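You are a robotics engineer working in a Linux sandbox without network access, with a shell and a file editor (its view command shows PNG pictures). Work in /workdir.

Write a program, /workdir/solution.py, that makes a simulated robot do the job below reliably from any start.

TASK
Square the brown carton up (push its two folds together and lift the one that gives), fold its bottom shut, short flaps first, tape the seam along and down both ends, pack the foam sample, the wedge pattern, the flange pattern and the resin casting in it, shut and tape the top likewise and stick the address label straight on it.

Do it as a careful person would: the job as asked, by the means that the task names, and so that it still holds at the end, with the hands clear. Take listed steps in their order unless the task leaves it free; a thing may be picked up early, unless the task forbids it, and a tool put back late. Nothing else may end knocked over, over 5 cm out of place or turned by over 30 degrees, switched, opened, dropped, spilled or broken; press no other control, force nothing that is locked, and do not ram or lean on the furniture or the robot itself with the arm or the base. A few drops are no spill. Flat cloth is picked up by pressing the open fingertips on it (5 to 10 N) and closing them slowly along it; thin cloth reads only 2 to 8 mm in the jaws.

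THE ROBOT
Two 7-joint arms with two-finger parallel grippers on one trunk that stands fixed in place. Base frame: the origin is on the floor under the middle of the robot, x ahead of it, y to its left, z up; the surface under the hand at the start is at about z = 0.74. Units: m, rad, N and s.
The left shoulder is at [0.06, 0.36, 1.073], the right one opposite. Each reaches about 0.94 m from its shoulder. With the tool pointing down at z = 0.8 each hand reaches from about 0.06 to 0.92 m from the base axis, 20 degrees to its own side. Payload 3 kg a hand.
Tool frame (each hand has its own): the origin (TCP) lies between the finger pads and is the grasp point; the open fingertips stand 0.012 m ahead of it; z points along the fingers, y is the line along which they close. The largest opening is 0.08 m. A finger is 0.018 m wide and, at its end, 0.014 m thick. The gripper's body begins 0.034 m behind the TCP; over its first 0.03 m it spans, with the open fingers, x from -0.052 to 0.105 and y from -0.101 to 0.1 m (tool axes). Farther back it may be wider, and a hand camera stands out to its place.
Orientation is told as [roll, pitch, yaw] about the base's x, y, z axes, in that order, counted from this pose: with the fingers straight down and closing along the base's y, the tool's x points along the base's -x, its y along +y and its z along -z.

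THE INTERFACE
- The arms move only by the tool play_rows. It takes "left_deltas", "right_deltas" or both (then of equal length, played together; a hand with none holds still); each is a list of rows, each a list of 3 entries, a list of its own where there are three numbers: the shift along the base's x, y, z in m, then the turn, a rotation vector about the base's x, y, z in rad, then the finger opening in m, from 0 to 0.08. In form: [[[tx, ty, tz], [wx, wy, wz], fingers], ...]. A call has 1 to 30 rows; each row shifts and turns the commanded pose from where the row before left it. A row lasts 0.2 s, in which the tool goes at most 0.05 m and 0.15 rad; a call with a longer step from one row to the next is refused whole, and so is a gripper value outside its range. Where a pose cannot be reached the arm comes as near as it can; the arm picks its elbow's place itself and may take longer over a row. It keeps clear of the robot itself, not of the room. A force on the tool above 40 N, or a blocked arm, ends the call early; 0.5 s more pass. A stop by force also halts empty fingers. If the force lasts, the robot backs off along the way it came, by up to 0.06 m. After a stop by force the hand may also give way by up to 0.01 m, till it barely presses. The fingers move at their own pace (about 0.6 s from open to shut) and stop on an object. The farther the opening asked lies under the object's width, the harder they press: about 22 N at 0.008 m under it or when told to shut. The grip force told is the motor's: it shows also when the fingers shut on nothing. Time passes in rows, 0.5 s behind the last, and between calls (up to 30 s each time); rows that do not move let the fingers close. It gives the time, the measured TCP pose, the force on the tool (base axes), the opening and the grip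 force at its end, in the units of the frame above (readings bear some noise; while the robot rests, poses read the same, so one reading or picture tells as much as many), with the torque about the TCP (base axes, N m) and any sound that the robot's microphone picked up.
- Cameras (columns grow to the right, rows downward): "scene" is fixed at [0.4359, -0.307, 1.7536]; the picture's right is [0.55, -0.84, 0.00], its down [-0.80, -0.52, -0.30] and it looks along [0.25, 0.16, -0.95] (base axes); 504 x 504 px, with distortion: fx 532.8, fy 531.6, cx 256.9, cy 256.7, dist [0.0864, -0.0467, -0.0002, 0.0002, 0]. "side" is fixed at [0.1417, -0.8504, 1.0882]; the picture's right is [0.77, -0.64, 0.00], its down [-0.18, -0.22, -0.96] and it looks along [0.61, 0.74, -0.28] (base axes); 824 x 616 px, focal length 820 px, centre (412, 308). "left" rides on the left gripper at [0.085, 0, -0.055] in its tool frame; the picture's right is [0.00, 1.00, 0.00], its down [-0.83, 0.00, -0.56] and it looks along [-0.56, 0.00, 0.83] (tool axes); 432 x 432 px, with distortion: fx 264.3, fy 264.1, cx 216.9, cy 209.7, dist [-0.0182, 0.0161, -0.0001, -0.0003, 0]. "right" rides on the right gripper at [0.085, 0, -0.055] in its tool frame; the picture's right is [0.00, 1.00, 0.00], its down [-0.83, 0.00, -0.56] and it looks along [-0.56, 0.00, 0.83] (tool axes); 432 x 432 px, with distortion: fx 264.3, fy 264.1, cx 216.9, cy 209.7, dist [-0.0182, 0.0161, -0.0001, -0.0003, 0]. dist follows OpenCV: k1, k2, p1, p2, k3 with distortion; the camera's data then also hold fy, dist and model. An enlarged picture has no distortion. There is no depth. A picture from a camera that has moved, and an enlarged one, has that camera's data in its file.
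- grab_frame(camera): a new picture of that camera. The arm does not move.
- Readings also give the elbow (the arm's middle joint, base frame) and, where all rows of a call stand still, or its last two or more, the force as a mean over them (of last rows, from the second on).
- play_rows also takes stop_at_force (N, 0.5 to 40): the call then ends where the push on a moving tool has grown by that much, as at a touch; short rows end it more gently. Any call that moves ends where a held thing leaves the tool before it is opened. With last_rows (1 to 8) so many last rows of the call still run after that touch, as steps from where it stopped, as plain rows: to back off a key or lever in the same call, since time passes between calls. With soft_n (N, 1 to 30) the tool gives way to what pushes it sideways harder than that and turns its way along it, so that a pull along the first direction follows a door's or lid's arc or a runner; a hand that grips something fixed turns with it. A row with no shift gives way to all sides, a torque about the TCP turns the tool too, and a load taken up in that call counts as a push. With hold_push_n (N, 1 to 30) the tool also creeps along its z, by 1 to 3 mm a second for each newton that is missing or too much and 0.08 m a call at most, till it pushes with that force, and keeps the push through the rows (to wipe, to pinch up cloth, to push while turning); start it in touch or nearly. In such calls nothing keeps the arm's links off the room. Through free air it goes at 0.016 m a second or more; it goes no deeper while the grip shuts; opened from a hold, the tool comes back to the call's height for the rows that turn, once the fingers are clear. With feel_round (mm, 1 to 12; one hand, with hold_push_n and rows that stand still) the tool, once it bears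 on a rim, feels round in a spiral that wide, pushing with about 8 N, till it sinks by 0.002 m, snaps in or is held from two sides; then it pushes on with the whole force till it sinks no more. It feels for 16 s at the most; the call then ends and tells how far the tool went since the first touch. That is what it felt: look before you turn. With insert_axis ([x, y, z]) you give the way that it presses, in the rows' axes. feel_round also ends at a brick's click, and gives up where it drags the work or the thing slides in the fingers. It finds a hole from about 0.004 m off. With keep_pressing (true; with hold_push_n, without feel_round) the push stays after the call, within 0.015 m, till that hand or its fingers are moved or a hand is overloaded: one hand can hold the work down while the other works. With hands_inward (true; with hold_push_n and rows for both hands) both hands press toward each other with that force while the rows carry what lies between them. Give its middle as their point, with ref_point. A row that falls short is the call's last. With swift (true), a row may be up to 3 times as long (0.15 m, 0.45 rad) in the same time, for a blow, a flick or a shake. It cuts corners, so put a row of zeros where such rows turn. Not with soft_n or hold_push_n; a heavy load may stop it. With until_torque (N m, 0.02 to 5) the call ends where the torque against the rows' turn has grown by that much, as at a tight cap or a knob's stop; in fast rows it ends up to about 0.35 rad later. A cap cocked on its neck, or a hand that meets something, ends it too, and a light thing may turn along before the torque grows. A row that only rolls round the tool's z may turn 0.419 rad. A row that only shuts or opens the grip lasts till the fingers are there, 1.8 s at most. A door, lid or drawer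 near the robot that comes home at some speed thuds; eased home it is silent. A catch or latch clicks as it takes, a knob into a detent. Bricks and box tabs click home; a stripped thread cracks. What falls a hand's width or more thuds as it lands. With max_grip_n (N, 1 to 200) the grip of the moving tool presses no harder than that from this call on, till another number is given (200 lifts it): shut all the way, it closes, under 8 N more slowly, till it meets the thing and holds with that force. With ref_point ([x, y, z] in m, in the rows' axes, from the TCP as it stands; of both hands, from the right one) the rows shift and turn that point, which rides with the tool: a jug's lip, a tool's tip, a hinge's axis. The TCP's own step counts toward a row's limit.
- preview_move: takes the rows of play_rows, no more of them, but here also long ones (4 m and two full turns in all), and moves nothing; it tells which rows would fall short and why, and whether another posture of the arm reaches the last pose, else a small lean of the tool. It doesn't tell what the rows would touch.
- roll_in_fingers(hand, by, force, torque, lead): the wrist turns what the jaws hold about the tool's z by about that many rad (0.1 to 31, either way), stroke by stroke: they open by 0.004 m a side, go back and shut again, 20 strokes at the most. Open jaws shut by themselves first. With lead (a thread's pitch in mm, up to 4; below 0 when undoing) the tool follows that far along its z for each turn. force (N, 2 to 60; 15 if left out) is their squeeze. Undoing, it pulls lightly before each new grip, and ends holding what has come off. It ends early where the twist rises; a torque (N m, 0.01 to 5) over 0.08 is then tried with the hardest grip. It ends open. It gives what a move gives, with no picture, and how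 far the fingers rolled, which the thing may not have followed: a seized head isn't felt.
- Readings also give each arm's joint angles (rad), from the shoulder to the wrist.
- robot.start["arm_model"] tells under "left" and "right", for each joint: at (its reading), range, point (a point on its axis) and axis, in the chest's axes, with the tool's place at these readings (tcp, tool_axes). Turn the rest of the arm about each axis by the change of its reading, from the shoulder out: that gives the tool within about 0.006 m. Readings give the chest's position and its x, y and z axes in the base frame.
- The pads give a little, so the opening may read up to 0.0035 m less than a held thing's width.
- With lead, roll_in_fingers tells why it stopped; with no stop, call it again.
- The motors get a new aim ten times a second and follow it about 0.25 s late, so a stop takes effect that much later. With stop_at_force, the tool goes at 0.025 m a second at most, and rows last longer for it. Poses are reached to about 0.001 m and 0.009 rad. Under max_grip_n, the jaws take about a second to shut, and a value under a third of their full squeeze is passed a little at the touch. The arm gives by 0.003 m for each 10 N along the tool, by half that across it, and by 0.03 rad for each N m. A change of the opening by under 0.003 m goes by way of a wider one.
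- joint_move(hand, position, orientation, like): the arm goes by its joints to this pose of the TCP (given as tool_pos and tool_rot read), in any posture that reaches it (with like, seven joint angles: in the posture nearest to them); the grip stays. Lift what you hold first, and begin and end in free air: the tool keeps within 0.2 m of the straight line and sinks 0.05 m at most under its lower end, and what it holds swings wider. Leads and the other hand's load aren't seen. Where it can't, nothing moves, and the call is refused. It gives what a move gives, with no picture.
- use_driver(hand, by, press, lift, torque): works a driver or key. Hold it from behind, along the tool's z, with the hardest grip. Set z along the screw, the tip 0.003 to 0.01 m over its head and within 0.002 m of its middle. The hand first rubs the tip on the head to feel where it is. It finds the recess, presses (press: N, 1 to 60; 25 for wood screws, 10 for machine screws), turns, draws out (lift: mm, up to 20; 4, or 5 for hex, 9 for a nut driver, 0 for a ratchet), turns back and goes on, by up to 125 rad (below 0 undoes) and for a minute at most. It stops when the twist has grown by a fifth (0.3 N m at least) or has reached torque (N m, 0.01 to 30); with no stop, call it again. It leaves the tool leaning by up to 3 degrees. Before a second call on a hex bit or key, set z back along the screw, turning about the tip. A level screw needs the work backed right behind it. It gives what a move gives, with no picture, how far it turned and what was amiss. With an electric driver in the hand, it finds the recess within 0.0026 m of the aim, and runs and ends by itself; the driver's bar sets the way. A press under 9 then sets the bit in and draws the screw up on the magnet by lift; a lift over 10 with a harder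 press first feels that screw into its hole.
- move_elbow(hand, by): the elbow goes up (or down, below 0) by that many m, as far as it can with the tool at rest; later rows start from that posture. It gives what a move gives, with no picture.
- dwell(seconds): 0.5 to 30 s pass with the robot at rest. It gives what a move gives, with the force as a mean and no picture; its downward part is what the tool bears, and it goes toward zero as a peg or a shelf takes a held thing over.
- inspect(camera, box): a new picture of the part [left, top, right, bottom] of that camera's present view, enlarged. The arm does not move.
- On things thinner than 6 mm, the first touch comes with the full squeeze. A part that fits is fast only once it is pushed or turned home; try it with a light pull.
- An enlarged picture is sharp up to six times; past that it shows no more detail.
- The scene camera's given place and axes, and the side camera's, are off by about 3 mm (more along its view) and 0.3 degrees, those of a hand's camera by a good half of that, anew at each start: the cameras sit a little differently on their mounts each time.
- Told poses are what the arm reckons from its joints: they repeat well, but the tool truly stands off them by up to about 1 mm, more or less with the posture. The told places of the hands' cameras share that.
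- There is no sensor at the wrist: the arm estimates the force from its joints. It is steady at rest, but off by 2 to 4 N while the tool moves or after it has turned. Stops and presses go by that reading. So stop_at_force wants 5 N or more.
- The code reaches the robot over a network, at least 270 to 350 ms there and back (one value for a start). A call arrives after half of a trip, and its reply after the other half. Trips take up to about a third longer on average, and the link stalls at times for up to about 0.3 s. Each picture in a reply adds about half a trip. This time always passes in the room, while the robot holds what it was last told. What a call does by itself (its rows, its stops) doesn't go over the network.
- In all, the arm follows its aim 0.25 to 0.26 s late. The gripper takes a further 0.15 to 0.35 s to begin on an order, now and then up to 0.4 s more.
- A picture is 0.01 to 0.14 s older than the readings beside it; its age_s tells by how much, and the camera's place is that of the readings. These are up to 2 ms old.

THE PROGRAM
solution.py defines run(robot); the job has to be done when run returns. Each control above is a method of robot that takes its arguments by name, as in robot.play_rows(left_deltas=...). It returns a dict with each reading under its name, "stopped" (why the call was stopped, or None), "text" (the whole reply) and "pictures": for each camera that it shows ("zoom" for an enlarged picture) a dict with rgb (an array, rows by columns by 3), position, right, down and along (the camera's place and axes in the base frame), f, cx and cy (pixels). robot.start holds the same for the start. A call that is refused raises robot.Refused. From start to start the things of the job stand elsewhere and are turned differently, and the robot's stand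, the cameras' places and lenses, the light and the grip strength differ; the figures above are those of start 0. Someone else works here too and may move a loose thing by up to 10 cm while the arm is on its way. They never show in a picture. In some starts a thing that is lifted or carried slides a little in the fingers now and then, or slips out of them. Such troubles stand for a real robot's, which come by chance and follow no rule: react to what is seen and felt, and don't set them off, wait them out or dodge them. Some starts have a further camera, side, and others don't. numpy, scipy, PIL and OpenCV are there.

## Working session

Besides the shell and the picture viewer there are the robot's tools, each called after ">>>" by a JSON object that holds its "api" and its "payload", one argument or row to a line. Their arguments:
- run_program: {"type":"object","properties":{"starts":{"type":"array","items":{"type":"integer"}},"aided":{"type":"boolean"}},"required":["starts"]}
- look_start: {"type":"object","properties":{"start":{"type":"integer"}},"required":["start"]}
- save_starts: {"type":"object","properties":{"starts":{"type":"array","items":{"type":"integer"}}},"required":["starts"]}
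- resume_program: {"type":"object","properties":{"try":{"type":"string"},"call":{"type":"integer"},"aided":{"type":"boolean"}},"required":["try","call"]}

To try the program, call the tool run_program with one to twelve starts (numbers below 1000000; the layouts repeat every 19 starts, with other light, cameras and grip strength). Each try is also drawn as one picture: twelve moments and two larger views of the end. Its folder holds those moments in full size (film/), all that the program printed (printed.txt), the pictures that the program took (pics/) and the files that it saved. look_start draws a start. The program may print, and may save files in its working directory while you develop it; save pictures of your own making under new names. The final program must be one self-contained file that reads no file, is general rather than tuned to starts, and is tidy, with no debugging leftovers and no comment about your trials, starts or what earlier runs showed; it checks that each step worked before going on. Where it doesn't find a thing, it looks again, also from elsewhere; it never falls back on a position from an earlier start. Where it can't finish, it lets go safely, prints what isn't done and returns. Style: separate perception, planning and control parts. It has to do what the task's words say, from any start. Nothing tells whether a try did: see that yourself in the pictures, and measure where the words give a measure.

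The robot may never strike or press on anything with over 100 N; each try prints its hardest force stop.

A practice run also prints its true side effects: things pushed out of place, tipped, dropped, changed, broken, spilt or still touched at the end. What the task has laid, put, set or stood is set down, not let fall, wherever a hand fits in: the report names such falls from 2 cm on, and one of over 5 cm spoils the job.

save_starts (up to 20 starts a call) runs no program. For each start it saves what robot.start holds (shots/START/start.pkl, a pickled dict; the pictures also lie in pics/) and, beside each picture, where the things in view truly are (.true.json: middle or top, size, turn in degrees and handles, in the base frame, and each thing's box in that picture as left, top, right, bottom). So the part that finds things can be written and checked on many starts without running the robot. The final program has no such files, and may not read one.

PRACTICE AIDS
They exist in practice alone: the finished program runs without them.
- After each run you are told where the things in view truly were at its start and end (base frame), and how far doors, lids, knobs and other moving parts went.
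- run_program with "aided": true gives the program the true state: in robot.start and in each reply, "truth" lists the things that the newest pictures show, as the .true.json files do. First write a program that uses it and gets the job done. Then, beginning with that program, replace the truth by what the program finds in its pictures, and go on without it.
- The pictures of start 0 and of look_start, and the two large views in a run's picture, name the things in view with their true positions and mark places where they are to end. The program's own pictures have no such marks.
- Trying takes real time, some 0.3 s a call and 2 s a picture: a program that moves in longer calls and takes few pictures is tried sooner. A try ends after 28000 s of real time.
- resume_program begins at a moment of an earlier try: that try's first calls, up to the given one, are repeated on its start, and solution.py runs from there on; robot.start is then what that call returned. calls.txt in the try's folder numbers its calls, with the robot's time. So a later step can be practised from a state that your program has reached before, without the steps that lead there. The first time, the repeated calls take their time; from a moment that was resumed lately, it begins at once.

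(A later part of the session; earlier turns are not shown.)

```bash
cd /workdir && wc -l src/*.py && cat src/1_geometry.py src/3_planning.py
```

```text
   340 src/1_geometry.py
   233 src/2_perception.py
   244 src/2b_finders.py
   495 src/3_planning.py
   293 src/3b_layout.py
   176 src/4_control.py
   654 src/5_job.py
  2435 total
"""Square up, tape, pack and label a folding carton with two arms.

The parts are geometry, perception, planning, control and the job itself.
Lengths are in metres and angles in degrees.  The carton's own frame lies on
the table under its middle, with x along the seam to the robot's right and y
away from the robot.
"""
import functools
import itertools
import re
from typing import NamedTuple, Optional

import cv2
import numpy as np
from scipy.spatial import cKDTree
from scipy.spatial.transform import Rotation

# ======================================================================
# Geometry: helpers and the shapes of the things
# ======================================================================

X, Y, Z = np.eye(3)
DOWN = np.diag([-1.0, 1.0, -1.0])
HANDS = ("left", "right")
TABLE = 0.74

CARD = 0.0035                    # thickness of the board
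LENGTH, WIDTH, FLAP = 0.22, 0.16, 0.08
END = LENGTH / 2 + CARD          # outside of an end wall
SIDE = WIDTH / 2 + CARD          # outside of a long wall
SHORT_HINGE, LONG_HINGE = 0.044, 0.048   # from the middle of the walls
SHUT = LONG_HINGE + CARD / 2     # outside of a shut end
STILTS = LONG_HINGE + FLAP + 0.001       # the middle, standing on open flaps
FLOOR = 0.008                    # inside floor over the table
FLAT_MIDDLE = 0.08               # middle of the flat carton from its front wall's
OPEN, CLOSED = (0, 0, 0, 0), (90, 90, 90, 90)   # left, right, near, far flap
LABEL_LENGTH, LABEL_WIDTH, FEEDER_HEIGHT = 0.114, 0.076, 0.075


class Trouble(Exception):
    """A step did not go as planned."""


def vec(*values):
    return np.array(values, float)


def unit(v):
    return np.asarray(v, float) / np.linalg.norm(v)


def sin(angle):
    return np.sin(np.radians(angle))


def cos(angle):
    return np.cos(np.radians(angle))


def wrap(angle, period=360):
    return (angle + period / 2) % period - period / 2


def heading(angle):
    return vec(cos(angle), sin(angle), 0)


def bearing(v):
    return np.degrees(np.arctan2(v[1], v[0]))


def spin(axis, angle):
    """Rotation about a unit axis."""
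    cross = np.cross(np.eye(3), axis)
    return np.eye(3) + sin(angle) * cross + (1 - cos(angle)) * cross @ cross


def rotation_vector(matrix):
    return Rotation.from_matrix(matrix).as_rotvec()


def frame(z, x):
    """Tool orientation with the fingers along z and the camera toward x."""
    z = unit(z)
    x = unit(x - z * (x @ z))
    return np.column_stack([x, np.cross(z, x), z])


class Place(NamedTuple):
    """A position and direction on the table."""
    x: float
    y: float
    yaw: float

    @property
    def origin(self):
        return vec(self.x, self.y, TABLE)

    @property
    def axes(self):
        c, s = cos(self.yaw), sin(self.yaw)
        return np.array([[c, -s, 0], [s, c, 0], [0, 0, 1]])

    def to_base(self, points):
        return np.asarray(points) @ self.axes.T + self.origin

    def to_local(self, points):
        return (np.asarray(points) - self.origin) @ self.axes

    def moved(self, dx, dy, turn=0.0):
        return Place(self.x + dx, self.y + dy, wrap(self.yaw + turn))

    def toward(self, other, share):
        return self.moved(share * (other.x - self.x), share * (other.y - self.y),
                          share * wrap(other.yaw - self.yaw))

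    def distance(self, other):
        return np.hypot(self.x - other.x, self.y - other.y)

    def near(self, other, distance, angle):
        return self.distance(other) < distance and abs(wrap(self.yaw - other.yaw)) < angle


class Pose(NamedTuple):
    """A tool pose, with the finger opening and the least number of rows to reach it."""
    p: np.ndarray
    R: np.ndarray
    grip: Optional[float] = None
    rows: int = 1

    def shifted(self, offset):
        return self._replace(p=self.p + offset)

    def up(self, height):
        return self.shifted(Z * height)

    def jaws(self, grip):
        return self._replace(grip=grip)

    def slow(self, rows):
        return self._replace(rows=rows)

    def at(self, place):
        """This pose, given in a place's frame, in the base frame."""
        return self._replace(p=place.to_base(self.p), R=place.axes @ self.R)

    def carry(self, points):
        return np.asarray(points) @ self.R.T + self.p

    def holding(self, hold):
        """The tool pose that puts a thing here; hold is the thing's pose in the tool frame."""
        R = self.R @ hold.R.T
        return self._replace(p=self.p - R @ hold.p, R=R)


class Box(NamedTuple):
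    """An obstacle that rises from the table."""
    place: Place
    lo: np.ndarray
    hi: np.ndarray

    @staticmethod
    def about(place, parts):
        points = np.vstack(parts)
        return Box(place, vec(*points.min(0)[:2], -1), points.max(0))

    def gap(self, points):
        """The distance to the nearest of the points; below 0 where one lies inside."""
        local = self.place.to_local(points)
        beyond = np.maximum(self.lo - local, local - self.hi)
        return (np.linalg.norm(np.maximum(beyond, 0), axis=1) + np.minimum(beyond.max(1), 0)).min()


class Table(NamedTuple):
    front: float
    left: float
    board: Place                 # the foot of the instruction board, facing away from the robot


def block(lo, hi):
    return np.array(list(itertools.product(*zip(lo, hi))), float)


def prism(outline, bottom, top):
    return np.array([(x, y, z) for z in (bottom, top) for x, y in outline])


def oval(rx, ry, power=2.0, centre=(0, 0), corners=20):
    angles = np.arange(corners) * 360 / corners
    shape = [np.sign(v) * np.abs(v) ** (2 / power) for v in (cos(angles), sin(angles))]
    return np.column_stack(shape) * (rx, ry) + centre


def slab(corner, *edges):
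    return corner + block((0, 0, 0), (1, 1, 1)) @ np.array(edges)


def carton_panels(angle, lower, upper):
    """The twelve panels, with the tube along y and the front wall's inside at z = 0.

    The walls are opened to the angle; lower and upper hold the flaps' folds.
    """
    rise = X * cos(angle) + Z * sin(angle)
    out = X * sin(angle) - Z * cos(angle)
    corner = -X * LENGTH / 2
    walls = [(corner, rise * WIDTH, -out, SHORT_HINGE),
             (-corner, rise * WIDTH, out, SHORT_HINGE),
             (corner, X * LENGTH, -Z, LONG_HINGE),
             (corner + rise * WIDTH, X * LENGTH, Z, LONG_HINGE)]
    panels = []
    for index, (start, span, outward, hinge) in enumerate(walls):
        panels.append(slab(start - Y * hinge, span, Y * 2 * hinge, outward * CARD))
        slot = unit(span) * 0.003
        for end, fold in ((-Y, lower[index]), (Y, upper[index])):
            along = end * cos(fold) - outward * sin(fold)
            face = (outward * cos(fold) + end * sin(fold)) * CARD
            root = start + slot + end * hinge + (outward * CARD - face) / 2
            panels.append(slab(root, span - 2 * slot, along * FLAP, face))
    return panels


def lying_carton(angle, near=OPEN):
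    return [p + Z * CARD for p in carton_panels(angle, near, OPEN)]


def standing_carton(middle, upper, angle=90):
    """The carton on its open flaps (middle STILTS) or on its shut bottom (SHUT)."""
    lower = OPEN if middle == STILTS else CLOSED
    centre = vec(cos(angle), sin(angle), 0) * WIDTH / 2
    return [p[:, [0, 2, 1]] - centre + Z * middle for p in carton_panels(angle, lower, upper)]


def hand_parts(opening):
    """The gripper in its tool frame; the first four parts are the fingers."""
    half = opening / 2
    finger = [block((-0.009, half, -0.010), (0.009, half + 0.014, 0.012)),
              block((-0.010, half + 0.003, -0.034), (0.010, half + 0.026, -0.010))]
    return finger + [part * (1, -1, 1) for part in finger] + [
        block((-0.026, -0.101, -0.100), (0.026, 0.101, -0.034)),
        block((0.070, -0.018, -0.080), (0.108, 0.018, -0.045)),
        block((-0.055, -0.020, -0.080), (-0.030, 0.020, -0.040)),
        block((-0.050, -0.050, -0.270), (0.050, 0.050, -0.100))]


class Item(NamedTuple):
    """A thing to pack, as it rests on the table."""
    colour: str
    parts: list
    grip_at: float = 0.0         # along its length
    slack: float = 0.0           # how far from there it may also be held
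    grip_width: float = 0.0      # where it is not the whole width
    round: bool = False

    @property
    def lo(self):
        return np.vstack(self.parts).min(0)

    @property
    def hi(self):
        return np.vstack(self.parts).max(0)

    @property
    def width(self):
        return self.grip_width or self.hi[1] - self.lo[1]

    def grip_height(self, lean):
        """Fingers that lean stay above a foot that is wider than the part they hold."""
        return self.hi[2] - 0.001 + bool(self.grip_width) * (0.001 + 0.009 * abs(sin(lean)))

    def fits(self, opening):
        return self.width - 0.012 < opening < self.hi[1] - self.lo[1] + 0.012

    def tumbled(self, axis, angle):
        parts = [part @ spin(axis, angle).T for part in self.parts]
        lo, hi = np.vstack(parts).min(0), np.vstack(parts).max(0)
        base = vec(*(lo + hi)[:2] / 2, lo[2])
        return Item(self.colour, [part - base for part in parts])

    def postures(self):
        """The ways it may lie after a fall, the usual one first."""
        return [self] + [self.tumbled(X, angle) for angle in (180, 90, -90)]


ITEMS = {
    "foam sample": Item("green", [block((-0.04, -0.0225, 0), (0.04, 0.0225, 0.03))], 0.0, 0.022),
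    "wedge pattern": Item("yellow", [prism([(-0.04, -0.021), (0.04, -0.021), (0.04, -0.007),
                                            (-0.02, 0.021), (-0.04, 0.021)], 0, 0.026)], -0.012, 0.008),
    "flange pattern": Item("red", [prism(oval(0.027, 0.027), 0, 0.017),
                                   prism(oval(0.016, 0.016), 0.017, 0.03)], 0.0, 0.0, 0.033, True),
    "resin casting": Item("blue", [prism(oval(0.034, 0.018, 2.8), 0, 0.034)], 0.0, 0.008),
}

def on_board(*points):
    """Points on the instruction board, given to the right of its middle and up from its foot."""
    return np.array([(up * sin(30), -right, up * cos(30)) for right, up in points])


BOARD_HALF_WIDTH, BOARD_HEIGHT = 0.21, 0.3
DRAWINGS = [on_board((0.054, 0.01), (0.147, 0.01), (0.147, 0.08), (0.054, 0.08)),
            on_board((-0.12, 0.088), (-0.055, 0.062), (-0.055, 0.035), (-0.085, 0.011), (-0.149, 0.039), (-0.149, 0.065)),
            on_board((-0.098, 0.155), (-0.067, 0.175), (-0.005, 0.148), (-0.007, 0.122), (-0.035, 0.1), (-0.097, 0.13)),
            on_board((0.117, 0.252), (0.15, 0.266), (0.184, 0.25), (0.183, 0.215), (0.153, 0.197), (0.118, 0.217))]

# The tape gun on its side, with x along the handle toward the roller.
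GUN_AXIS = 0.029                 # height of its middle plane
GUN_GRIP = 0.058
GUN_HANDLE = block((-0.058, -0.0105, GUN_AXIS - 0.016), (0.069, 0.0105, GUN_AXIS + 0.016))
GUN_ROLL = prism(oval(0.054, 0.054, centre=(0.130, 0.027), corners=28), 0.005, 0.053)
GUN_HUB = prism(oval(0.036, 0.036, centre=(0.130, 0.027), corners=24), 0.052, 0.053)
GUN_ROLLER = vec(0.2355, -0.034, GUN_AXIS)
GUN_BLADE = vec(0.2245, -0.009, GUN_AXIS)
GUN_NOSE = block((0.17, -0.047, 0.004), (0.248, -0.005, 0.054))
GUN_PARTS = [GUN_HANDLE, GUN_ROLL, GUN_NOSE]
ROLLER_RADIUS = 0.012


def gun_on_edge(side):
    """The pose of the gun when it stands on its edge, with its plate toward this side along y."""
    R = spin(Y, -7 if side > 0 else -22) @ spin(X, 90 * side)
    lowest = ((np.vstack(GUN_PARTS) - Z * GUN_AXIS) @ R[2]).min()
    return Pose(-R @ Z * GUN_AXIS - Z * lowest, R)


def gun_hold(slip=0.0, along=0.0, deeper=0.0, across=0.0):
    """The gun's pose in the tool frame, turned and shifted from the planned grip."""
    R = spin(Y, -slip) @ DOWN
    return Pose(vec(-along, across, deeper) - R @ vec(GUN_GRIP, 0, GUN_AXIS), R)


# The label with x along its length, away from its free end, and the feeder under it.
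LABEL = block((-LABEL_LENGTH / 2, -LABEL_WIDTH / 2, -0.0001),
              (LABEL_LENGTH / 2, LABEL_WIDTH / 2, 0.0001))
FEEDER = block((-0.034, -0.06, 0), (0.084, 0.06, FEEDER_HEIGHT))
LABEL_GRIP = 0.053               # from its middle


def label_hold(droop=12.0, turn=0.0, along=0.0, across=0.0):
    """The label's pose in the tool frame, when held by its free end."""
    R = np.column_stack([Z, X, Y]) @ spin(Z, turn) @ spin(Y, droop)
    return Pose(R @ vec(LABEL_GRIP + along, across, 0), R)


# ======================================================================
# Planning: strokes
# ======================================================================
# A stroke is a list of (left, right) tool poses, in which None keeps a hand still.
# Unless a function says otherwise, its poses are in the carton's frame.

SHOULDERS = {"left": vec(0.06, 0.36, 1.073), "right": vec(0.06, -0.36, 1.073)}
SIDES = {"left": 1, "right": -1}
REACH = 0.705                    # from the shoulder to the wrist
CAMERA, CAMERA_TILT = vec(0.085, 0, -0.055), 34.0


def alone(hand, *poses):
    return [(pose, None) if hand == "left" else (None, pose) for pose in poses]


def at(place, stroke):
    return [tuple(pose and pose.at(place) for pose in pair) for pair in stroke]


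def slow(pair, rows):
    return tuple(pose.slow(rows) for pose in pair)


def raised(pair, height):
    return tuple(pose.up(height) for pose in pair)


def stretch(hand, pose):
    """How far the wrist has to be from the shoulder."""
    fingers = pose.R[:, 2]
    wrist = pose.p - 0.21 * fingers - SHOULDERS[hand]
    return np.linalg.norm(wrist - 0.088 * unit(wrist - fingers * (wrist @ fingers)))


def twist(hand, pose):
    """The tool's yaw, counted so that it never wraps within the wrist's range, and that range's middle."""
    middle = bearing(pose.p - SHOULDERS[hand]) - 45 * SIDES[hand]
    turn = pose.R @ DOWN
    yaw = bearing((turn[0, 0] + turn[1, 1], turn[1, 0] - turn[0, 1]))
    return middle + wrap(yaw - middle), middle


def wrist_allows(hand, pose):
    yaw, middle = twist(hand, pose)
    return abs(yaw - middle) < 150


def reachable(hand, pose):
    return stretch(hand, pose) < REACH and wrist_allows(hand, pose)


def least_lean(hand, place, pose_for, leans):
    """The first of the leans at which the hand reaches its pose, else the last."""
    return next((lean for lean in leans if stretch(hand, pose_for(lean).at(place)) < REACH), leans[-1])


def tipped(toward, lean, camera=None):
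    """Fingers leaning from straight down toward a side; the camera trails unless given."""
    return frame(toward * sin(lean) - Z * cos(lean), -toward if camera is None else camera)


def fingertip(point, R, grip, edge=(-0.009, 0, 0.012)):
    """The pose that puts this edge of the fingertips at the point."""
    return Pose(point - R @ edge, R, grip)


def looking(target, azimuth, elevation, distance):
    """The pose from which a hand's camera looks at the target."""
< truncated lines 421-545 >
...0], start, pivot) + at(pivot, roll[1:])
            + glide(roll[-1], pivot, end) + at(end, leave[1:]))


def pressing_on_top(top, fold=90):
    """Each hand with one finger on either long flap."""
    radius = 0.066
    return tuple(fingertip(vec(-side * 0.09, 0, top + radius * cos(fold)), tipped(side * X, 33),
                           2 * (SIDE - radius * sin(fold)), (0.009, 0, 0.012)) for side in (1, -1))


def pressing_down(top):
    """The fingers close in step with the long flaps, so that they don't rub and shift the carton."""
    first = pressing_on_top(top, 42)
    return [raised(first, 0.08), raised(first, 0.02)] + [slow(pressing_on_top(top, fold), 2) for fold in range(42, 91, 12)]


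def sliding_stroke(start, end, middle, flaps):
    """Base frame: the standing carton is slid by pressing on its folded top, or else by its near flap."""
    if min(flaps[2:]) > 25:
        down = pressing_down(middle + SHUT)
        pressed = raised(down[-1], -0.003)
        take, leave = at(start, down + [pressed]), [pressed] + down[::-1]
        pressed = slow(pressed, 1)
    else:
        along = Z * cos(flaps[2]) + Y * sin(flaps[2])
        pose = Pose(vec(0, CARD / 2 - SIDE, middle + LONG_HINGE) + along * 0.068, frame(-along, X), 0.06)
        pressed = None, pose.jaws(0.0)
        take = alone("left", LEFT_ASIDE) + at(start, alone(
            "right", pose.up(0.09), pose.shifted(along * 0.035).slow(2), pose.slow(3), pressed[1].slow(5)))
        leave = alone("right", pressed[1].slow(2), pose.slow(4), pose.shifted(along * 0.04), pose.up(0.1))
    return take + glide(pressed, start, end, 0.01) + at(end, leave)


def on_flap(R, grip, hinge, inward, fold, radius, press):
    """The pose in which the fingertips bear on the outside of a flap."""
    along = Z * cos(fold) + inward * sin(fold)
    outward = Z * sin(fold) - inward * cos(fold)
    extent = np.abs(outward @ R[:, :2]) @ (0.009, grip / 2 + 0.014)
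    return fingertip(hinge + along * radius + outward * (CARD + extent - press), R, grip, (0, 0, 0.012))


def short_flap_stroke(middle, overbend):
    """Both short flaps are bent in past square, so that they stay low."""
    inset = 0.03 if middle == STILTS else 0.055

    def pair(fold, press=0.0025):
        lean = np.interp(fold, (90, 130), (40, 30))
        radius = np.interp(fold, (60, 90, 130), (0.052, 0.045, 0.036))
        return tuple(on_flap(tipped(side * X, lean, -Y), 0.0,
                             vec(-side * LENGTH / 2, -inset, middle + SHORT_HINGE),
                             side * X, fold, radius, press) for side in (1, -1))

    return ([raised(pair(0, -0.07), 0.1), raised(pair(0, -0.05), 0.02), slow(pair(0, -0.008), 2)]
            + [pair(fold) for fold in (*range(0, 91, 9), *np.linspace(97, overbend, 6))]
            + [pair(fold, 0) for fold in np.linspace(overbend - 10, 60, 7)]
            + [raised(pair(20, 0), 0.02), raised(pair(0, -0.03), 0.1)])


def far_flap_pose(middle, start, lean, fold, press=0.002):
    """The left hand behind the far flap; while the flap leans out, the fingers' side bears on its edge."""
    slope = np.interp(fold, (start, 80), (lean, 0))
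    R = frame(vec(0.05, slope, -1), Y)
    hinge = vec(0, WIDTH / 2, middle + LONG_HINGE)
    if np.radians(fold) < np.arctan(slope):
        edge = hinge + Y * (CARD - press) + FLAP * (Z * cos(fold) - Y * sin(fold))
        return fingertip(edge + R[:, 2] * 0.02, R, 0.0)
    radius = np.interp(fold, (0, 50, 90), (0.06, 0.051, 0.044))
    return on_flap(R, 0.0, hinge, -Y, fold, radius, press)


def far_flap_lean(place, middle, start):
    return least_lean("left", place,
                      lambda lean: far_flap_pose(middle, start, lean, start, -0.014).up(0.04),
                      np.arange(0, 0.8, 0.03))


def long_flap_stroke(place, middle, near, far):
    """The left hand holds the short flaps down while the right folds the near flap, then folds the far one."""
    def holding(lean):
        return Pose(vec(0, 0.045, middle + SHORT_HINGE + CARD - 0.001), frame(X * lean - Z, Y), 0.08)

    def near_flap(fold, press=0.002):
        radius = np.interp(fold, (0, 50, 90), (0.062, 0.052, 0.044))
        return on_flap(tipped(Y, 58), 0.04, vec(0, -WIDTH / 2, middle + LONG_HINGE), Y, fold, radius, press)

    def folds(start):
        return *np.arange(start, 46, 5), *range(52, 91, 7)

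    def far_flap(fold, press=0.002):
        return far_flap_pose(middle, far, lean, fold, press)

    hold = holding(least_lean("left", place, lambda k: holding(k).up(0.115), np.arange(0, 0.3, 0.03)))
    lean = far_flap_lean(place, middle, far)
    brace = fingertip(vec(0, -SIDE, middle + 0.033), tipped(Y, 56), 0.05)
    back = (88, 76, 64, 52, 40)
    aside = Pose(vec(0.13, -0.15 + 0.07 * sin(min(near, 0)), middle + 0.15), tipped(Y, 30))
    stroke = [(hold.shifted(vec(-0.05, 0, 0.15)), aside),
              (hold.up(0.11), near_flap(near, -0.025)), (hold.up(0.05).slow(3), near_flap(near, -0.008))]
    stroke += alone("left", hold.slow(5))
    stroke += alone("right", *map(near_flap, folds(near)), near_flap(90, 0.004))
    stroke += alone("left", hold.up(0.05).slow(3), hold.up(0.115), far_flap(far, -0.014).up(0.04),
                    far_flap(far, -0.014), far_flap(far, -0.004))
    stroke += alone("right", *[near_flap(fold, 0) for fold in back], near_flap(30, -0.015),
                    brace.shifted(vec(0, -0.015, 0.03)), brace.shifted(-Y * 0.01), brace.slow(3))
    stroke += alone("left", *map(far_flap, folds(far)), far_flap(90, 0.003),
                    *[far_flap(fold, 0) for fold in back])
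    return stroke + [(far_flap(35, -0.015).up(0.06), brace.shifted(-Y * 0.02)), (None, aside)]


def flaring_stroke():
    """The long flaps of the open top are bent outward, to let a hand in."""
    hinge = vec(0, WIDTH / 2, SHUT + LONG_HINGE)

    def far(angle, gap):
        R = frame(vec(0.15, 0.05 + 0.38 * np.radians(angle), -1), Y)
        point = hinge + 0.057 * (Z * cos(angle) + Y * sin(angle)) - Y * gap
        return fingertip(point, R, 0.03, (0.009, 0, 0.012))

    def near(angle, gap):
        along, lean = Z * cos(angle) - Y * sin(angle), tipped(Y, 42)
        point = along * FLAP + lean[:, 2] * 0.02 if angle < 42 else along * 0.06
        return fingertip(hinge * (1, -1, 1) + point + Y * gap, spin(Z, 24) @ lean, 0.0,
                         (0.009, 0.014, 0.012))

    def pair(share, gap=0.0):
        return far(58 * share, gap), near(68 * share, gap)

    first = far(0, 0.01).shifted(vec(-0.05, 0, 0.09)), near(0, 0).shifted(vec(0.1, -0.01, 0.09))
    return ([first, raised(pair(0, 0.01), 0.045), slow(pair(0, 0.01), 2), pair(0, 0.002)]
            + [pair(share) for share in (*np.linspace(0.09, 1, 11), *np.linspace(0.85, 0.22, 5))]
            + [raised(pair(0.22), 0.06), (None, first[1].shifted(X * 0.08))])


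def gun_at(x, z, tilt):
    """The gun's pose with its roller in the seam's plane; its handle is upright at a tilt of 40."""
    along = X * sin(40 - tilt) - Z * cos(40 - tilt)
    R = np.column_stack([along, np.cross(-Y, along), -Y])
    return Pose(vec(x, 0, z) - R @ GUN_ROLLER, R)


GUN_LEVEL = Pose(vec(0.61, -0.5, 0.96), spin(Z, 87) @ DOWN)


def gun_way(place, top):
    """Base frame: tool poses that bring the gun from level to upright beside the carton.

    Its weight stays in the plane of the jaws, so that it does not twist in them.
    """
    ready = gun_at(END + 0.07, top, 53).holding(gun_hold()).at(place)
    yaw = place.yaw + 256
    way = [GUN_LEVEL]
    for share in np.linspace(0, 1, 10)[1:]:
        R = spin(Z, 100 + (yaw - 100) * share ** 2) @ spin(Y, 90 * share) @ spin(Z, -13) @ DOWN
        way.append(Pose(GUN_LEVEL.p + share * (ready.p - GUN_LEVEL.p), R))
    return way + [ready]


def gun_hoist(gun, turn):
    """Base frame: held by its handle's end, the gun swings up about its nose till it hangs from the fingers."""
    nose = vec(GUN_NOSE[:, 0].max(), 0, GUN_NOSE[:, 2].min())
    R = spin(Y, -25) @ spin(Z, turn) @ DOWN
    arc = [Pose(nose + spin(Y, angle) @ (vec(-0.04, 0, GUN_AXIS) - nose), R, 0.0).at(gun) for angle in range(0, 91, 3)]
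    return arc + [arc[-1].up(0.012)]


class Taping(NamedTuple):
    """The strokes that lay one strip of tape, in their order."""
    hold_flaps: list
    anchor: list
    onto_top: list
    along_top: list
    hold_carton: list
    down_end: list
    let_carton_go: list
    cut: list
    leave: list


def taping_strokes(top, hold, extra=0.0):
    """The roller goes up the right end, along the seam and down the left end; extra presses harder."""
    def gun(x, z, tilt, rows=1):
        return gun_at(x, top + z, tilt).holding(hold).slow(rows)

    def blade_clear(tilt):
        return max(ROLLER_RADIUS, (gun_at(0, 0, tilt).carry(GUN_BLADE))[0] - 0.001)

    wall, ride, steep, last = ROLLER_RADIUS - 0.007 - extra, 0.007 - extra / 2, 72, -36
    down = [pair[0] for pair in pressing_down(top)]
    flaps = down[-1]
    finger = Pose(vec(-0.02, 0.05, top + 0.012), frame(-Z, Y), 0.0)
    over = [finger.shifted(vec(-0.36, -0.01, 0.24)), finger.shifted(vec(-0.16, 0.01, 0.2)), finger.up(0.12)]

    hold_flaps = alone("left", down[0].shifted(vec(-0.05, 0, 0.03)), *down[1:], flaps.up(-0.005).slow(3))
    anchor = alone("right", gun(END + 0.035, -0.04, steep), gun(END + 0.017, -0.04, steep, 2),
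                   gun(END + wall, -0.04, steep, 4), gun(END + wall, -0.04, steep, 2),
                   gun(END + wall, -0.005, steep, 7))
    onto_top = alone("right", *[gun(END + radius * cos(angle), radius * sin(angle), min(steep, 119 - angle), 2)
                                for angle, radius in ((15, wall + 0.002), (35, 0.008), (60, 0.009), (90, 0.0095))],
                     gun(END - 0.02, ride + 0.001, 25, 3), gun(END - 0.06, ride, 22, 4))
    onto_top += alone("left", flaps.shifted(vec(-0.02, 0, 0.02)).slow(2), flaps.shifted(vec(-0.14, 0, 0.12)), over[0])
    along_top = alone("right", gun(-END, ride, 22, 14),
                      *[gun(-END - 0.009 * sin(angle), 0.009 * cos(angle), 22 - 47 * angle / 90, 2)
                        for angle in range(15, 91, 15)], gun(-END - 0.014, -0.006, last, 3))
    hold_carton = alone("left", *over[1:], finger.up(0.025), finger.slow(3), finger.up(-0.006).slow(3))
    down_end = alone("right", gun(-END - wall + 0.001, -0.006, last, 3), gun(-END - wall + 0.001, -0.04, last, 7),
                     gun(-END - wall + 0.001, -0.04, last, 2), gun(-END - ROLLER_RADIUS, -0.04, last, 2))
    cut = alone("right", *[gun(-END - blade_clear(tilt), -0.04, tilt) for tilt in range(last + 6, 21, 6)],
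                gun(-END - 0.04, -0.035, 18, 3), gun(-END - 0.06, 0.075, 30, 6))
    return Taping(hold_flaps, anchor, onto_top, along_top, hold_carton, down_end,
                  alone("left", *over[:2][::-1]), cut, alone("right", gun(END + 0.03, 0.07, 48, 8)))


def gun_escape(place, top, tool):
    """Base frame: tool poses that take the roller off the carton from wherever it is, and up."""
    x, _, z = place.to_local(tool.carry(gun_hold().carry(GUN_ROLLER)))
    off = tool.shifted(place.axes @ X * np.sign(x) * 0.035 * (z < top + 0.004))
    return [off.slow(4), off.up(max(top + 0.07 - z, 0.0)).slow(6)]


class Stowing(NamedTuple):
    """How an item goes in: the hand is as long as the carton, so it tilts to reach to either side."""
    name: str
    tilt: float                  # fingers toward the right end
    lean: float                  # fingers away from the robot
    push: Optional[tuple] = None  # tilt beside the item, then place and opening of the upright hand


PACKING = (Stowing("foam sample", -25, 12, (6, -0.005, 0.08)),
           Stowing("wedge pattern", 9, 5, (-21, 0.005, 0.08)),
           Stowing("flange pattern", 9, 5, (-21, -0.003, 0.0)),
           Stowing("resin casting", -12, 8))


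def inside(tilt, lean, height, x=None):
    """The left hand in the open carton, as far to the side as its tilt allows."""
    if x is None:
        x = np.sign(tilt) * (LENGTH / 2 - 0.004 - 0.1 * cos(tilt) + 0.034 * abs(sin(tilt)))
    R = spin(Y, -tilt) @ spin(X, lean) @ frame(-Z, Y)
    return Pose(vec(x, -np.interp(lean, (5, 12), (0.02, 0.011)), height), R)


LABEL_POSTURES = ([0.5, 0.4, -0.2, 2.0, -2.3, 0.3, 1.0], [-0.2, 0.6, 0.9, 2.0, -2.5, 0.1, 1.0],
                  [1.4, 0.8, -0.9, 2.0, 2.4, 0.4, -3.3])


def label_grasp(label):
    """Base frame: the left hand at the free end of the label on its feeder."""
    R = frame(X * cos(33) - Z * sin(33), Y)
    return Pose(vec(-LABEL_GRIP, 0, FEEDER_HEIGHT + 0.005), R, 0.03).at(label)


def label_pick_stroke(label):
    """Base frame: to the label's free end, and then off with it."""
    grasp, back = label_grasp(label), -heading(label.yaw)
    there = alone("left", grasp.shifted(back * 0.06 + Z * 0.16), grasp.shifted(back * 0.04 + Z * 0.05),
                  grasp.shifted(back * 0.035 + Z * 0.003).slow(4), grasp.slow(5), grasp.jaws(0.0).slow(5))
    away = alone("left", *[grasp.jaws(0.0).shifted(back * x + Z * z).slow(rows)
                           for x, z, rows in ((0.02, 0.02, 4), (0.06, 0.07, 5), (0.07, 0.16, 3))])
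    return there, away


LABEL_SPOT = vec(-0.025, -0.0415, 2 * SHUT)      # its middle, on the near flap


def label_hover(hold, height):
    """The left hand with the label's far end at this height over its place, straight along the seam."""
    R = frame(X * cos(20) - Z * sin(20), Y)
    R = spin(Z, -bearing(R @ hold.R[:, 0])) @ R
    far_end = LABEL_SPOT + X * LABEL_LENGTH / 2 + Z * height
    return Pose(far_end - R @ hold.carry(X * LABEL_LENGTH / 2), R, 0.0)


def dab(x, grip):
    """Right-hand poses that press once on the label."""
    pose = Pose(LABEL_SPOT + vec(x, 0, 0.0105), frame(vec(-0.15, 0, -1), X), grip)
    return [pose.up(0.014), pose.slow(3), pose]


def labelling_stroke(hold):
    """The far end goes down first and is pressed on; then the left hand lets go and the rest is pressed."""
    touch = label_hover(hold, 0.0)
    far_end = LABEL_SPOT + X * LABEL_LENGTH / 2
    span = far_end - touch.p
    lowered = [touch._replace(p=far_end - vec(np.sqrt(span[0] ** 2 + span[2] ** 2 - height ** 2), span[1], -height))
               for height in np.linspace(-span[2], 0.024, 4)]
    let_go = lowered[-1].up(0.003).jaws(0.012)
    first = dab(0.045, 0.03) + dab(0.022, 0.03)
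    stroke = alone("left", touch.up(0.015), *[pose.slow(3) for pose in lowered])
    stroke += alone("right", first[0].up(0.1), *first)
    stroke += alone("left", let_go.slow(4), let_go.shifted(-X * 0.03).slow(6), Pose(let_go.p + vec(-0.1, 0, 0.12), tipped(X, 45, Y)))
    return stroke + pressing_stroke()


def pressing_stroke():
    spots = np.linspace(0.047, -0.047, 5)
    poses = [pose for x in spots[1:] for pose in dab(x, 0.0) + dab(x, 0.0)[:1]]
    poses += [dab(spots[-1], 0.044)[0].slow(3)]
    poses += [pose for x in spots[::-1] for pose in dab(x, 0.044) + dab(x, 0.044)[:1]]
    return alone("right", dab(spots[1], 0.03)[0], dab(spots[1], 0.0)[0].slow(3), *poses, poses[-1].up(0.1))
```

```bash
cd /workdir && cat src/5_job.py | head -420
```

```text
# ======================================================================
# The job
# ======================================================================

ATTEMPTS = 6
WHOLE_TABLE = (0.3, 1.0, -0.62, 0.36)
GUN_AREA = (0.3, 1.0, -0.95, 0.0)
SHORT_FOLDED, ALL_FOLDED = (68, 68, 0, 0), (88, 88, 45, 45)
FLARED = (0, 0, -31, -24)
LIGHT_GRIP, FULL_GRIP = 12, 200  # in newtons; in the light one the tape gun can swing


class Job:
    """The steps.  Each begins by looking at how things stand, so that it can be tried again."""

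    def __init__(self, robot):
        self.arms = Arms(robot)
        self.white = {}
        self.table = self.layout = self.carton = self.label = self.gun = self.gun_home = None
        self.items = {}              # name: shape and place of what is still on the table
        self.carried = None          # hand and pose at which the item in it was taken
        self.stowed = set()          # items that have been carried to the carton
        self.handle = None           # the gun's handle as seen when it was taken
        self.laid_down = self.has_label = False
        self.lift = 0.11             # at which items are carried

    def steps(self):
        packing = [(f"pack the {stowing.name}", lambda stowing=stowing: self.pack(stowing))
                   for stowing in PACKING]
        return [("find the things", self.survey),
                ("make room for the carton", self.make_room),
                ("square the carton up", self.square_up),
                ("stand the carton bottom up", self.stand_up),
                ("fold the bottom shut", lambda: self.fold_flaps(STILTS)),
                ("tape the bottom", lambda: self.tape(STILTS)),
                ("turn the carton upright", self.turn_upright),
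                ("open the top wide", self.flare),
                *packing,
                ("fold the top shut", lambda: self.fold_flaps(SHUT)),
                ("tape the top", lambda: self.tape(SHUT)),
                ("stick the label on", self.stick_label),
                ("press the label down and check it", self.check_label)]

    def run(self):
        steps = self.steps()
        while steps and self.attempt(*steps[0]):
            steps.pop(0)
        print("Not done: " + "; ".join(name for name, _ in steps) if steps else "All done.")

    def attempt(self, name, step):
        for _ in range(ATTEMPTS):
            try:
                step()
                return True
            except (Trouble, self.arms.robot.Refused) as trouble:
                print(f"Could not {name}: {trouble}")
                self.let_go()
        return False

    def let_go(self):
        """Take the hands clear and put down what they hold."""
        try:
            self.arms.back_off()
            if self.handle is not None and self.arms.holds("right"):
                self.arms.travel((survey_poses(0.55)[0], None))
                self.return_gun()
            if self.carried and self.arms.holds(self.carried[0]):
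                self.put_down(*self.carried)
        except (Trouble, self.arms.robot.Refused) as trouble:
            print(f"Could not let go as planned: {trouble}")
            self.arms.back_off()
        if not self.arms.holds("right"):
            self.handle = None
        self.carried = None

    def let_fingers_open(self):
        """Free the right hand from something that rests on the table."""
        self.arms.move("right", self.arms.aim["right"].jaws(0.06).slow(4))
        self.arms.back_off()

    # ---- Looking ----

    def look(self, *hands):
        views = []
        for hand in hands or HANDS:
            view = View(self.arms.picture(hand), self.white.get(hand))
            for other in HANDS:
                parts = hand_parts(self.arms.opening(other))[:4 if other == hand else None]
                view.hide([self.arms.pose(other).carry(part) for part in parts])
            self.white[hand] = view.white
            self.arms.trim(hand)
            views.append(view)
        return views

    def look_over_table(self):
        views = []
        for x in (0.56, 0.76):
            self.arms.travel(survey_poses(x))
            views += self.look()
        return views

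    def survey(self):
        self.white = {}
        views = self.look_over_table()
        carton = find_flat_carton(views, (*WHOLE_TABLE[:3], 0.1))
        gun = find_gun(views, GUN_AREA)
        self.label = find_label(views, (0.5, 1.05, -0.3, 0.35))
        items = {name: find_item(views, item, area=WHOLE_TABLE) for name, item in ITEMS.items()}
        things = {"carton": carton, "tape gun": gun, "label": self.label, **items}
        if not all(things.values()):
            raise Trouble("can't see the " + ", ".join(name for name in things if not things[name]))
        self.carton = carton.place
        self.gun = self.gun_home = gun.place
        self.items = {name: (ITEMS[name], found.place) for name, found in items.items()}
        self.table = find_table(views, placed(lying_carton(2))(self.carton)
                                + placed(GUN_PARTS)(self.gun)
                                + [place.to_base(part) for item, place in self.items.values()
                                   for part in item.parts])
        self.layout = plan_layout(self.table, self.fixtures())

    def fixtures(self):
        return (board_boxes(self.table) + [Box.about(self.label, [part]) for part in (FEEDER, LABEL + Z * FEEDER_HEIGHT)]
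                + [Box.about(self.gun, [part]) for part in GUN_PARTS])

    def obstacles(self, but=None):
        return self.fixtures() + [Box.about(place, item.parts)
                                  for name, (item, place) in self.items.items() if name != but]

    def see_carton(self, height, *stages):
        """Look at the carton from both ends; a stage is a shape and its likely states.

        Gives the index of the stage that fits best, its state and the views.
        """
        for area in (None, around(self.carton, 0.16)):
            poses = carton_view_poses(self.carton, height)
            poses = poses[0].jaws(0.0 if self.has_label else 0.08), poses[1]
            self.arms.travel(raised(poses, 0.05) if area else poses)
            views = self.look()
            yaws = np.arange(-45, 46, 9) + self.carton.yaw
            finds = [locate(views, "card", shape, states, self.carton, area, yaws) for shape, states in stages]
            best = max(filter(None, finds), key=lambda found: found.score, default=None)
            if best and (area or best.score > 0.7):
                self.carton = best.place
                return [found is best for found in finds].index(True), best.state, views
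        raise Trouble("can't make out the carton")

    def follow_carton(self, views, shape, states):
        """Check in passing that the carton is where it was, and allow for a small shift."""
        found = locate(views, "card", shape, states, self.carton, least=0.5)
        if found is None:
            raise Trouble("the carton has been moved")
        if not found.place.near(self.carton, 0.009, 2.5):
            self.carton = found.place

    def see_flaps(self, middle, *states):
        """The folds of the standing carton's upper flaps; it is first brought to the work place if need be."""
        work = self.layout.work
        stages = [(lambda folds: standing_carton(middle, folds), states)]
        if middle == STILTS:
            stages.append(rigid(standing_carton(STILTS, OPEN, 70)))
        for moves_left in (2, 1, 0):
            skewed, flaps, _ = self.see_carton(middle + 0.02, *stages)
            if not skewed and (self.carton.near(work, 0.022, 7) or not moves_left):
                return flaps
            if skewed or middle == STILTS and min(flaps[2:]) <= 25:
                self.carry(SHIFT, work, work)
            elif min(flaps[2:]) <= 25 < max(flaps[2:]):
                return flaps
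            else:
                if not self.arms.try_play(sliding_stroke(self.carton, work, middle, flaps)):
                    self.let_fingers_open()
                self.carton = work
        raise Trouble("the carton doesn't stay square")

    def seek_item(self, name):
        """Look for an item round its last place, and then all over the table."""
        place = self.items[name][1]
        x, y = np.clip(place.x, 0.5, 0.72), np.clip(place.y, 0.0, 0.25)
        self.arms.travel((looking(vec(x, y, TABLE), -10, 75, 0.42).jaws(0.08), None))
        for views in (lambda: self.look("left"), self.look_over_table):
            seen = views()
            finds = [(find_item(seen, item, area=WHOLE_TABLE), item) for item in ITEMS[name].postures()]
            finds = [(found.score + 0.08 * (item is ITEMS[name]), item, found.place)
                     for found, item in finds if found]
            if finds:
                self.items[name] = max(finds, key=lambda find: find[0])[1:]
                return
        raise Trouble(f"can't see the {name}")

    # ---- Moving items ----

    def pick(self, name, plan):
        """Take an item up with the grasp that plan(item, place) gives; None if it gives none.

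        Where it is hidden from close by, a second look from afar has to make sure of its place.
        """
        sure = False
        for _ in range(ATTEMPTS):
            item, place = self.items[name]
            grasp = plan(item, place)
            if grasp is None:
                return None
            hand, pose = grasp.hand, grasp.pose.at(place)
            self.arms.move(hand, pose.up(self.lift + 0.02), pose.up(0.065))
            found = find_item(self.look(hand), item, place)
            if found and found.place.near(place, 0.015, 15):
                self.items[name], pose = (item, found.place), grasp.pose.at(found.place)
            elif not sure:
                self.arms.move(hand, pose.up(self.lift))
                self.make_way(hand)
                self.seek_item(name)
                sure = self.items[name][0] is item and self.items[name][1].distance(place) < 0.008
                continue
            sure = False
            self.arms.move(hand, pose.up(0.035).slow(2), pose.slow(4), pose.jaws(0.0).slow(5))
            if item.fits(self.arms.opening(hand)):
                self.carried = hand, pose
                self.arms.move(hand, pose.jaws(0.0).up(0.03).slow(3), pose.jaws(0.0).up(self.lift))
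                if self.arms.holds(hand):
                    return grasp
            self.carried = None
            self.arms.move(hand, self.arms.aim[hand].jaws(pose.grip).slow(3), pose.up(self.lift))
        raise Trouble(f"can't get hold of the {name}")

    def make_way(self, hand):
        if hand == "right":
            self.arms.travel((None, survey_poses(0.56)[1]))

    def put_down(self, hand, pose):
        """Lower what the hand holds at this pose until it bears, and let go."""
        held = pose.jaws(0.0)
        self.arms.move(hand, held.up(self.lift), held.up(0.05), held.up(0.025).slow(3))
        self.arms.feel(hand, held.up(-0.001))
        self.carried = None
        self.arms.move(hand, self.arms.aim[hand].jaws(pose.grip).slow(4), pose.up(0.04).slow(2), pose.up(self.lift))
        self.make_way(hand)

    def park(self, name, beside, room=None):
        """Move an item to where it is out of the room and can be packed from, or else a stage nearer."""
        lean = next(stowing.lean for stowing in PACKING if stowing.name == name)
        later = carton_box(self.layout.work)
        boxes = self.obstacles(name) + beside
        spots, rooms = [], []

        def plan(item, place):
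            grasp = plan_grasp(item, place, boxes, HANDS, (0, 12, -12, 24, -24, -34), (0, 14, -14), (0, 1, -1))
            rooms.append(grasp.room)
            if grasp.room < -0.002:
                return None
            spot = plan_parking(item, place, grasp, lean, self.table, boxes, later, room)
            if grasp.hand == "right":
                spot = spot or plan_parking(item, place, grasp, 0, self.table, boxes)
                self.arms.travel((LEFT_ASIDE, None))
            spots.append(spot)
            return spot and grasp

        grasp = self.pick(name, plan)
        if grasp:
            self.put_down(grasp.hand, grasp.held.at(spots[-1]))
            self.items[name] = self.items[name][0], spots[-1]
        elif rooms[-1] < -0.002:
            self.pull(name, boxes)

    def pull(self, name, boxes):
        self.seek_item(name)
        hand, poses = plan_pull(*self.items[name], self.table, boxes)
        if hand == "right":
            self.arms.travel((LEFT_ASIDE, None))
        self.arms.move(hand, *poses)
        self.make_way(hand)
        self.seek_item(name)

    def make_room(self):
        """Move the items that lie where the carton and the hands will be."""
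        drag = plan_drag(self.carton, self.layout.squaring, self.fixtures())[1]
        room = underside(self.layout.room, swept(drag[::3]))
        flat = [Box.about(self.carton, lying_carton(2))]
        leans = {stowing.name: stowing.lean for stowing in PACKING}
        for name in 3 * sorted(self.items, key=lambda name: -self.items[name][1].y):
            item, place = self.items[name]
            boxes = self.fixtures() + carton_box(self.layout.work)
            if (Box.about(place, item.parts).gap(room) < 0.012
                    or plan_grasp(item, place, boxes, ("left",), (leans[name],)).room < 0.003):
                self.park(name, flat, room)

    # ---- The carton ----

    def see_lying_carton(self):
        """The angle to which the lying carton is opened."""
        return self.see_carton(0.04, (lying_shape, [(2,), (20,), (45,), (68,)]))[1][0]

    def still_there(self, angle):
        return shows_carton(self.look(), self.carton, lying_carton(angle))

    def square_up(self):
        goal = self.layout.squaring
        ways = itertools.cycle(((0.0045, 0.0065), (0.006, 0.01), (0.0035, 0.008)))
        for _ in range(9):
            angle = self.see_lying_carton()
            if angle > 55:
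                return
            if angle < 35 and not self.carton.near(goal, 0.012, 4):
                end, stroke = plan_drag(self.carton, goal, self.obstacles())
                self.arms.play(stroke[:1])
                if self.still_there(angle):
                    self.arms.play(stroke[1:])
                    self.carton = end
                continue
            hover, lift, bend = (at(self.carton, stroke) for stroke in
                                 squaring_strokes(angle if angle > 6 else 2, *next(ways)))
            self.arms.play(hover)
            if self.still_there(angle) and not self.arms.try_play(lift + bend):
                self.arms.back_off()
        raise Trouble("it doesn't stay open")

    def carry(self, turn, pivot, end):
        self.arms.play(carrying_stroke(turn, self.carton, pivot, end))
        self.carton = end

    def stand_up(self):
        """The hands square the carton as they clamp it, and it stays so while it stands."""
        work = self.layout.work
        standing = (lambda state: standing_carton(STILTS, OPEN, state[0]), [(90,), (70,)])
        for _ in range(4):
            stage, state, _ = self.see_carton(0.1, standing, (lying_shape, [(68,), (85,)]))
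            if stage == 1:
                self.carton = Place(*self.carton.to_base(X * cos(state[0]) * WIDTH / 2)[:2], self.carton.yaw)
                pivot = Place(*self.layout.squaring.to_base(X * 0.03)[:2], self.layout.squaring.yaw)
                self.carry(STAND_UP, pivot, pivot if self.layout.cramped else work)
            elif abs(state[0] - 90) > 4 or not self.carton.near(work, 0.022, 7):
                self.carry(SHIFT, work, work)
            else:
                return
        raise Trouble("it doesn't stand square")

    def fold_flaps(self, middle):
        begun = OPEN if middle == STILTS else FLARED
        states = [begun, SHORT_FOLDED[:2] + begun[2:], ALL_FOLDED[:3] + begun[3:], ALL_FOLDED]
        flaps = self.see_flaps(middle, *states)
        if min(flaps[:2]) < 32 and max(flaps[2:]) < 15:
            self.arms.play(at(self.carton, short_flap_stroke(middle, 130 if middle == STILTS else 120)))
            flaps = self.see_flaps(middle, *states)
            if min(flaps[:2]) < 32:
                raise Trouble("a short flap is still up")
        if min(flaps[2:]) < 28:
            near, far = np.minimum(flaps[2:] - 3, (20, 0))
            self.arms.play(at(self.carton, long_flap_stroke(self.carton, middle, near, far)))
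            flaps = self.see_flaps(middle, *states)
        if min(flaps[2:]) < 28:
            raise Trouble("a long flap is still up")

    def turn_upright(self):
        """Bottom up and upright, the carton has the same outline, so it must be seen lying in between."""
        lying = rigid(lying_carton(90, CLOSED))
        for _ in range(4):
            standing = standing_carton(SHUT, OPEN) if self.laid_down else standing_carton(STILTS, CLOSED)
            if self.see_carton(0.1, rigid(standing), lying)[0] == 1:
                self.laid_down = True
                self.carry(SET_UPRIGHT, self.layout.turning, self.layout.turning)
            elif self.laid_down:
                return
            else:
                if self.layout.cramped:
                    self.bring_shut_carton(STILTS, self.layout.turning)
                self.carry(LAY_DOWN, self.layout.turning, self.layout.turning)
        raise Trouble("it doesn't turn over")

    def flare(self):
        flaps = self.see_flaps(SHUT, OPEN, FLARED)
        if max(flaps[2:]) > -12:
            self.arms.play(at(self.carton, flaring_stroke()))
            flaps = self.see_flaps(SHUT, OPEN, FLARED)
        if max(flaps[2:]) > -12:
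            raise Trouble("a long flap is still in the way")

    # ---- Taping ----

    def see_gun(self, boxes):
        """Look at the gun from over its last place, or else seek it all over the table."""
        above = gun_grasp(self.gun).shifted(-0.03 * heading(self.gun.yaw)).up(0.2).jaws(0.08)
        found, sides = None, (1, -1)
        if hand_room("right", above, boxes) > 0.02:
            self.arms.travel((None, above))
            found = find_gun(self.look("right"), around(self.gun, 0.13), sides)
        for _ in range(3):
            if found is None:
                self.arms.travel((None, looking(vec(0.62, -0.56, TABLE), 0, 72, 0.55).jaws(0.08)))
                views = self.look("right")
                found = find_gun(views, GUN_AREA, sides)
            if found is None:
                views += self.look_over_table()
                found = find_gun(views[1:], GUN_AREA, sides)
            if found:
                return found
            standing = find_gun_on_edge(views, GUN_AREA)
            if standing is None:
                break
            if not self.arms.try_play(alone("right", *plan_gun_tipping(standing.place, standing.state))):
                self.arms.back_off()
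        raise Trouble("can't see the tape gun")

    def ready_gun(self):
        """See to it that the gun lies right side up, with room for the hand."""
        boxes = board_boxes(self.table) + carton_box(self.carton, 0.0)
        for _ in range(2 * ATTEMPTS):
            found = self.see_gun(boxes)
            expected, self.gun = found.place.near(self.gun, 0.03, 15), found.place
            room = gun_room if found.state > 0 else hoisting_room
            if not expected:
                continue
            if room(self.gun, boxes) < 0.006:
                self.gun, poses = plan_gun_shift(self.gun, self.gun_home, boxes, room)
            elif found.state < 0:
                self.gun, poses = plan_gun_flip(self.gun, self.table, boxes)
            else:
                return
            if not self.arms.try_play(alone("right", *poses), max_grip_n=LIGHT_GRIP):
                self.let_fingers_open()
```

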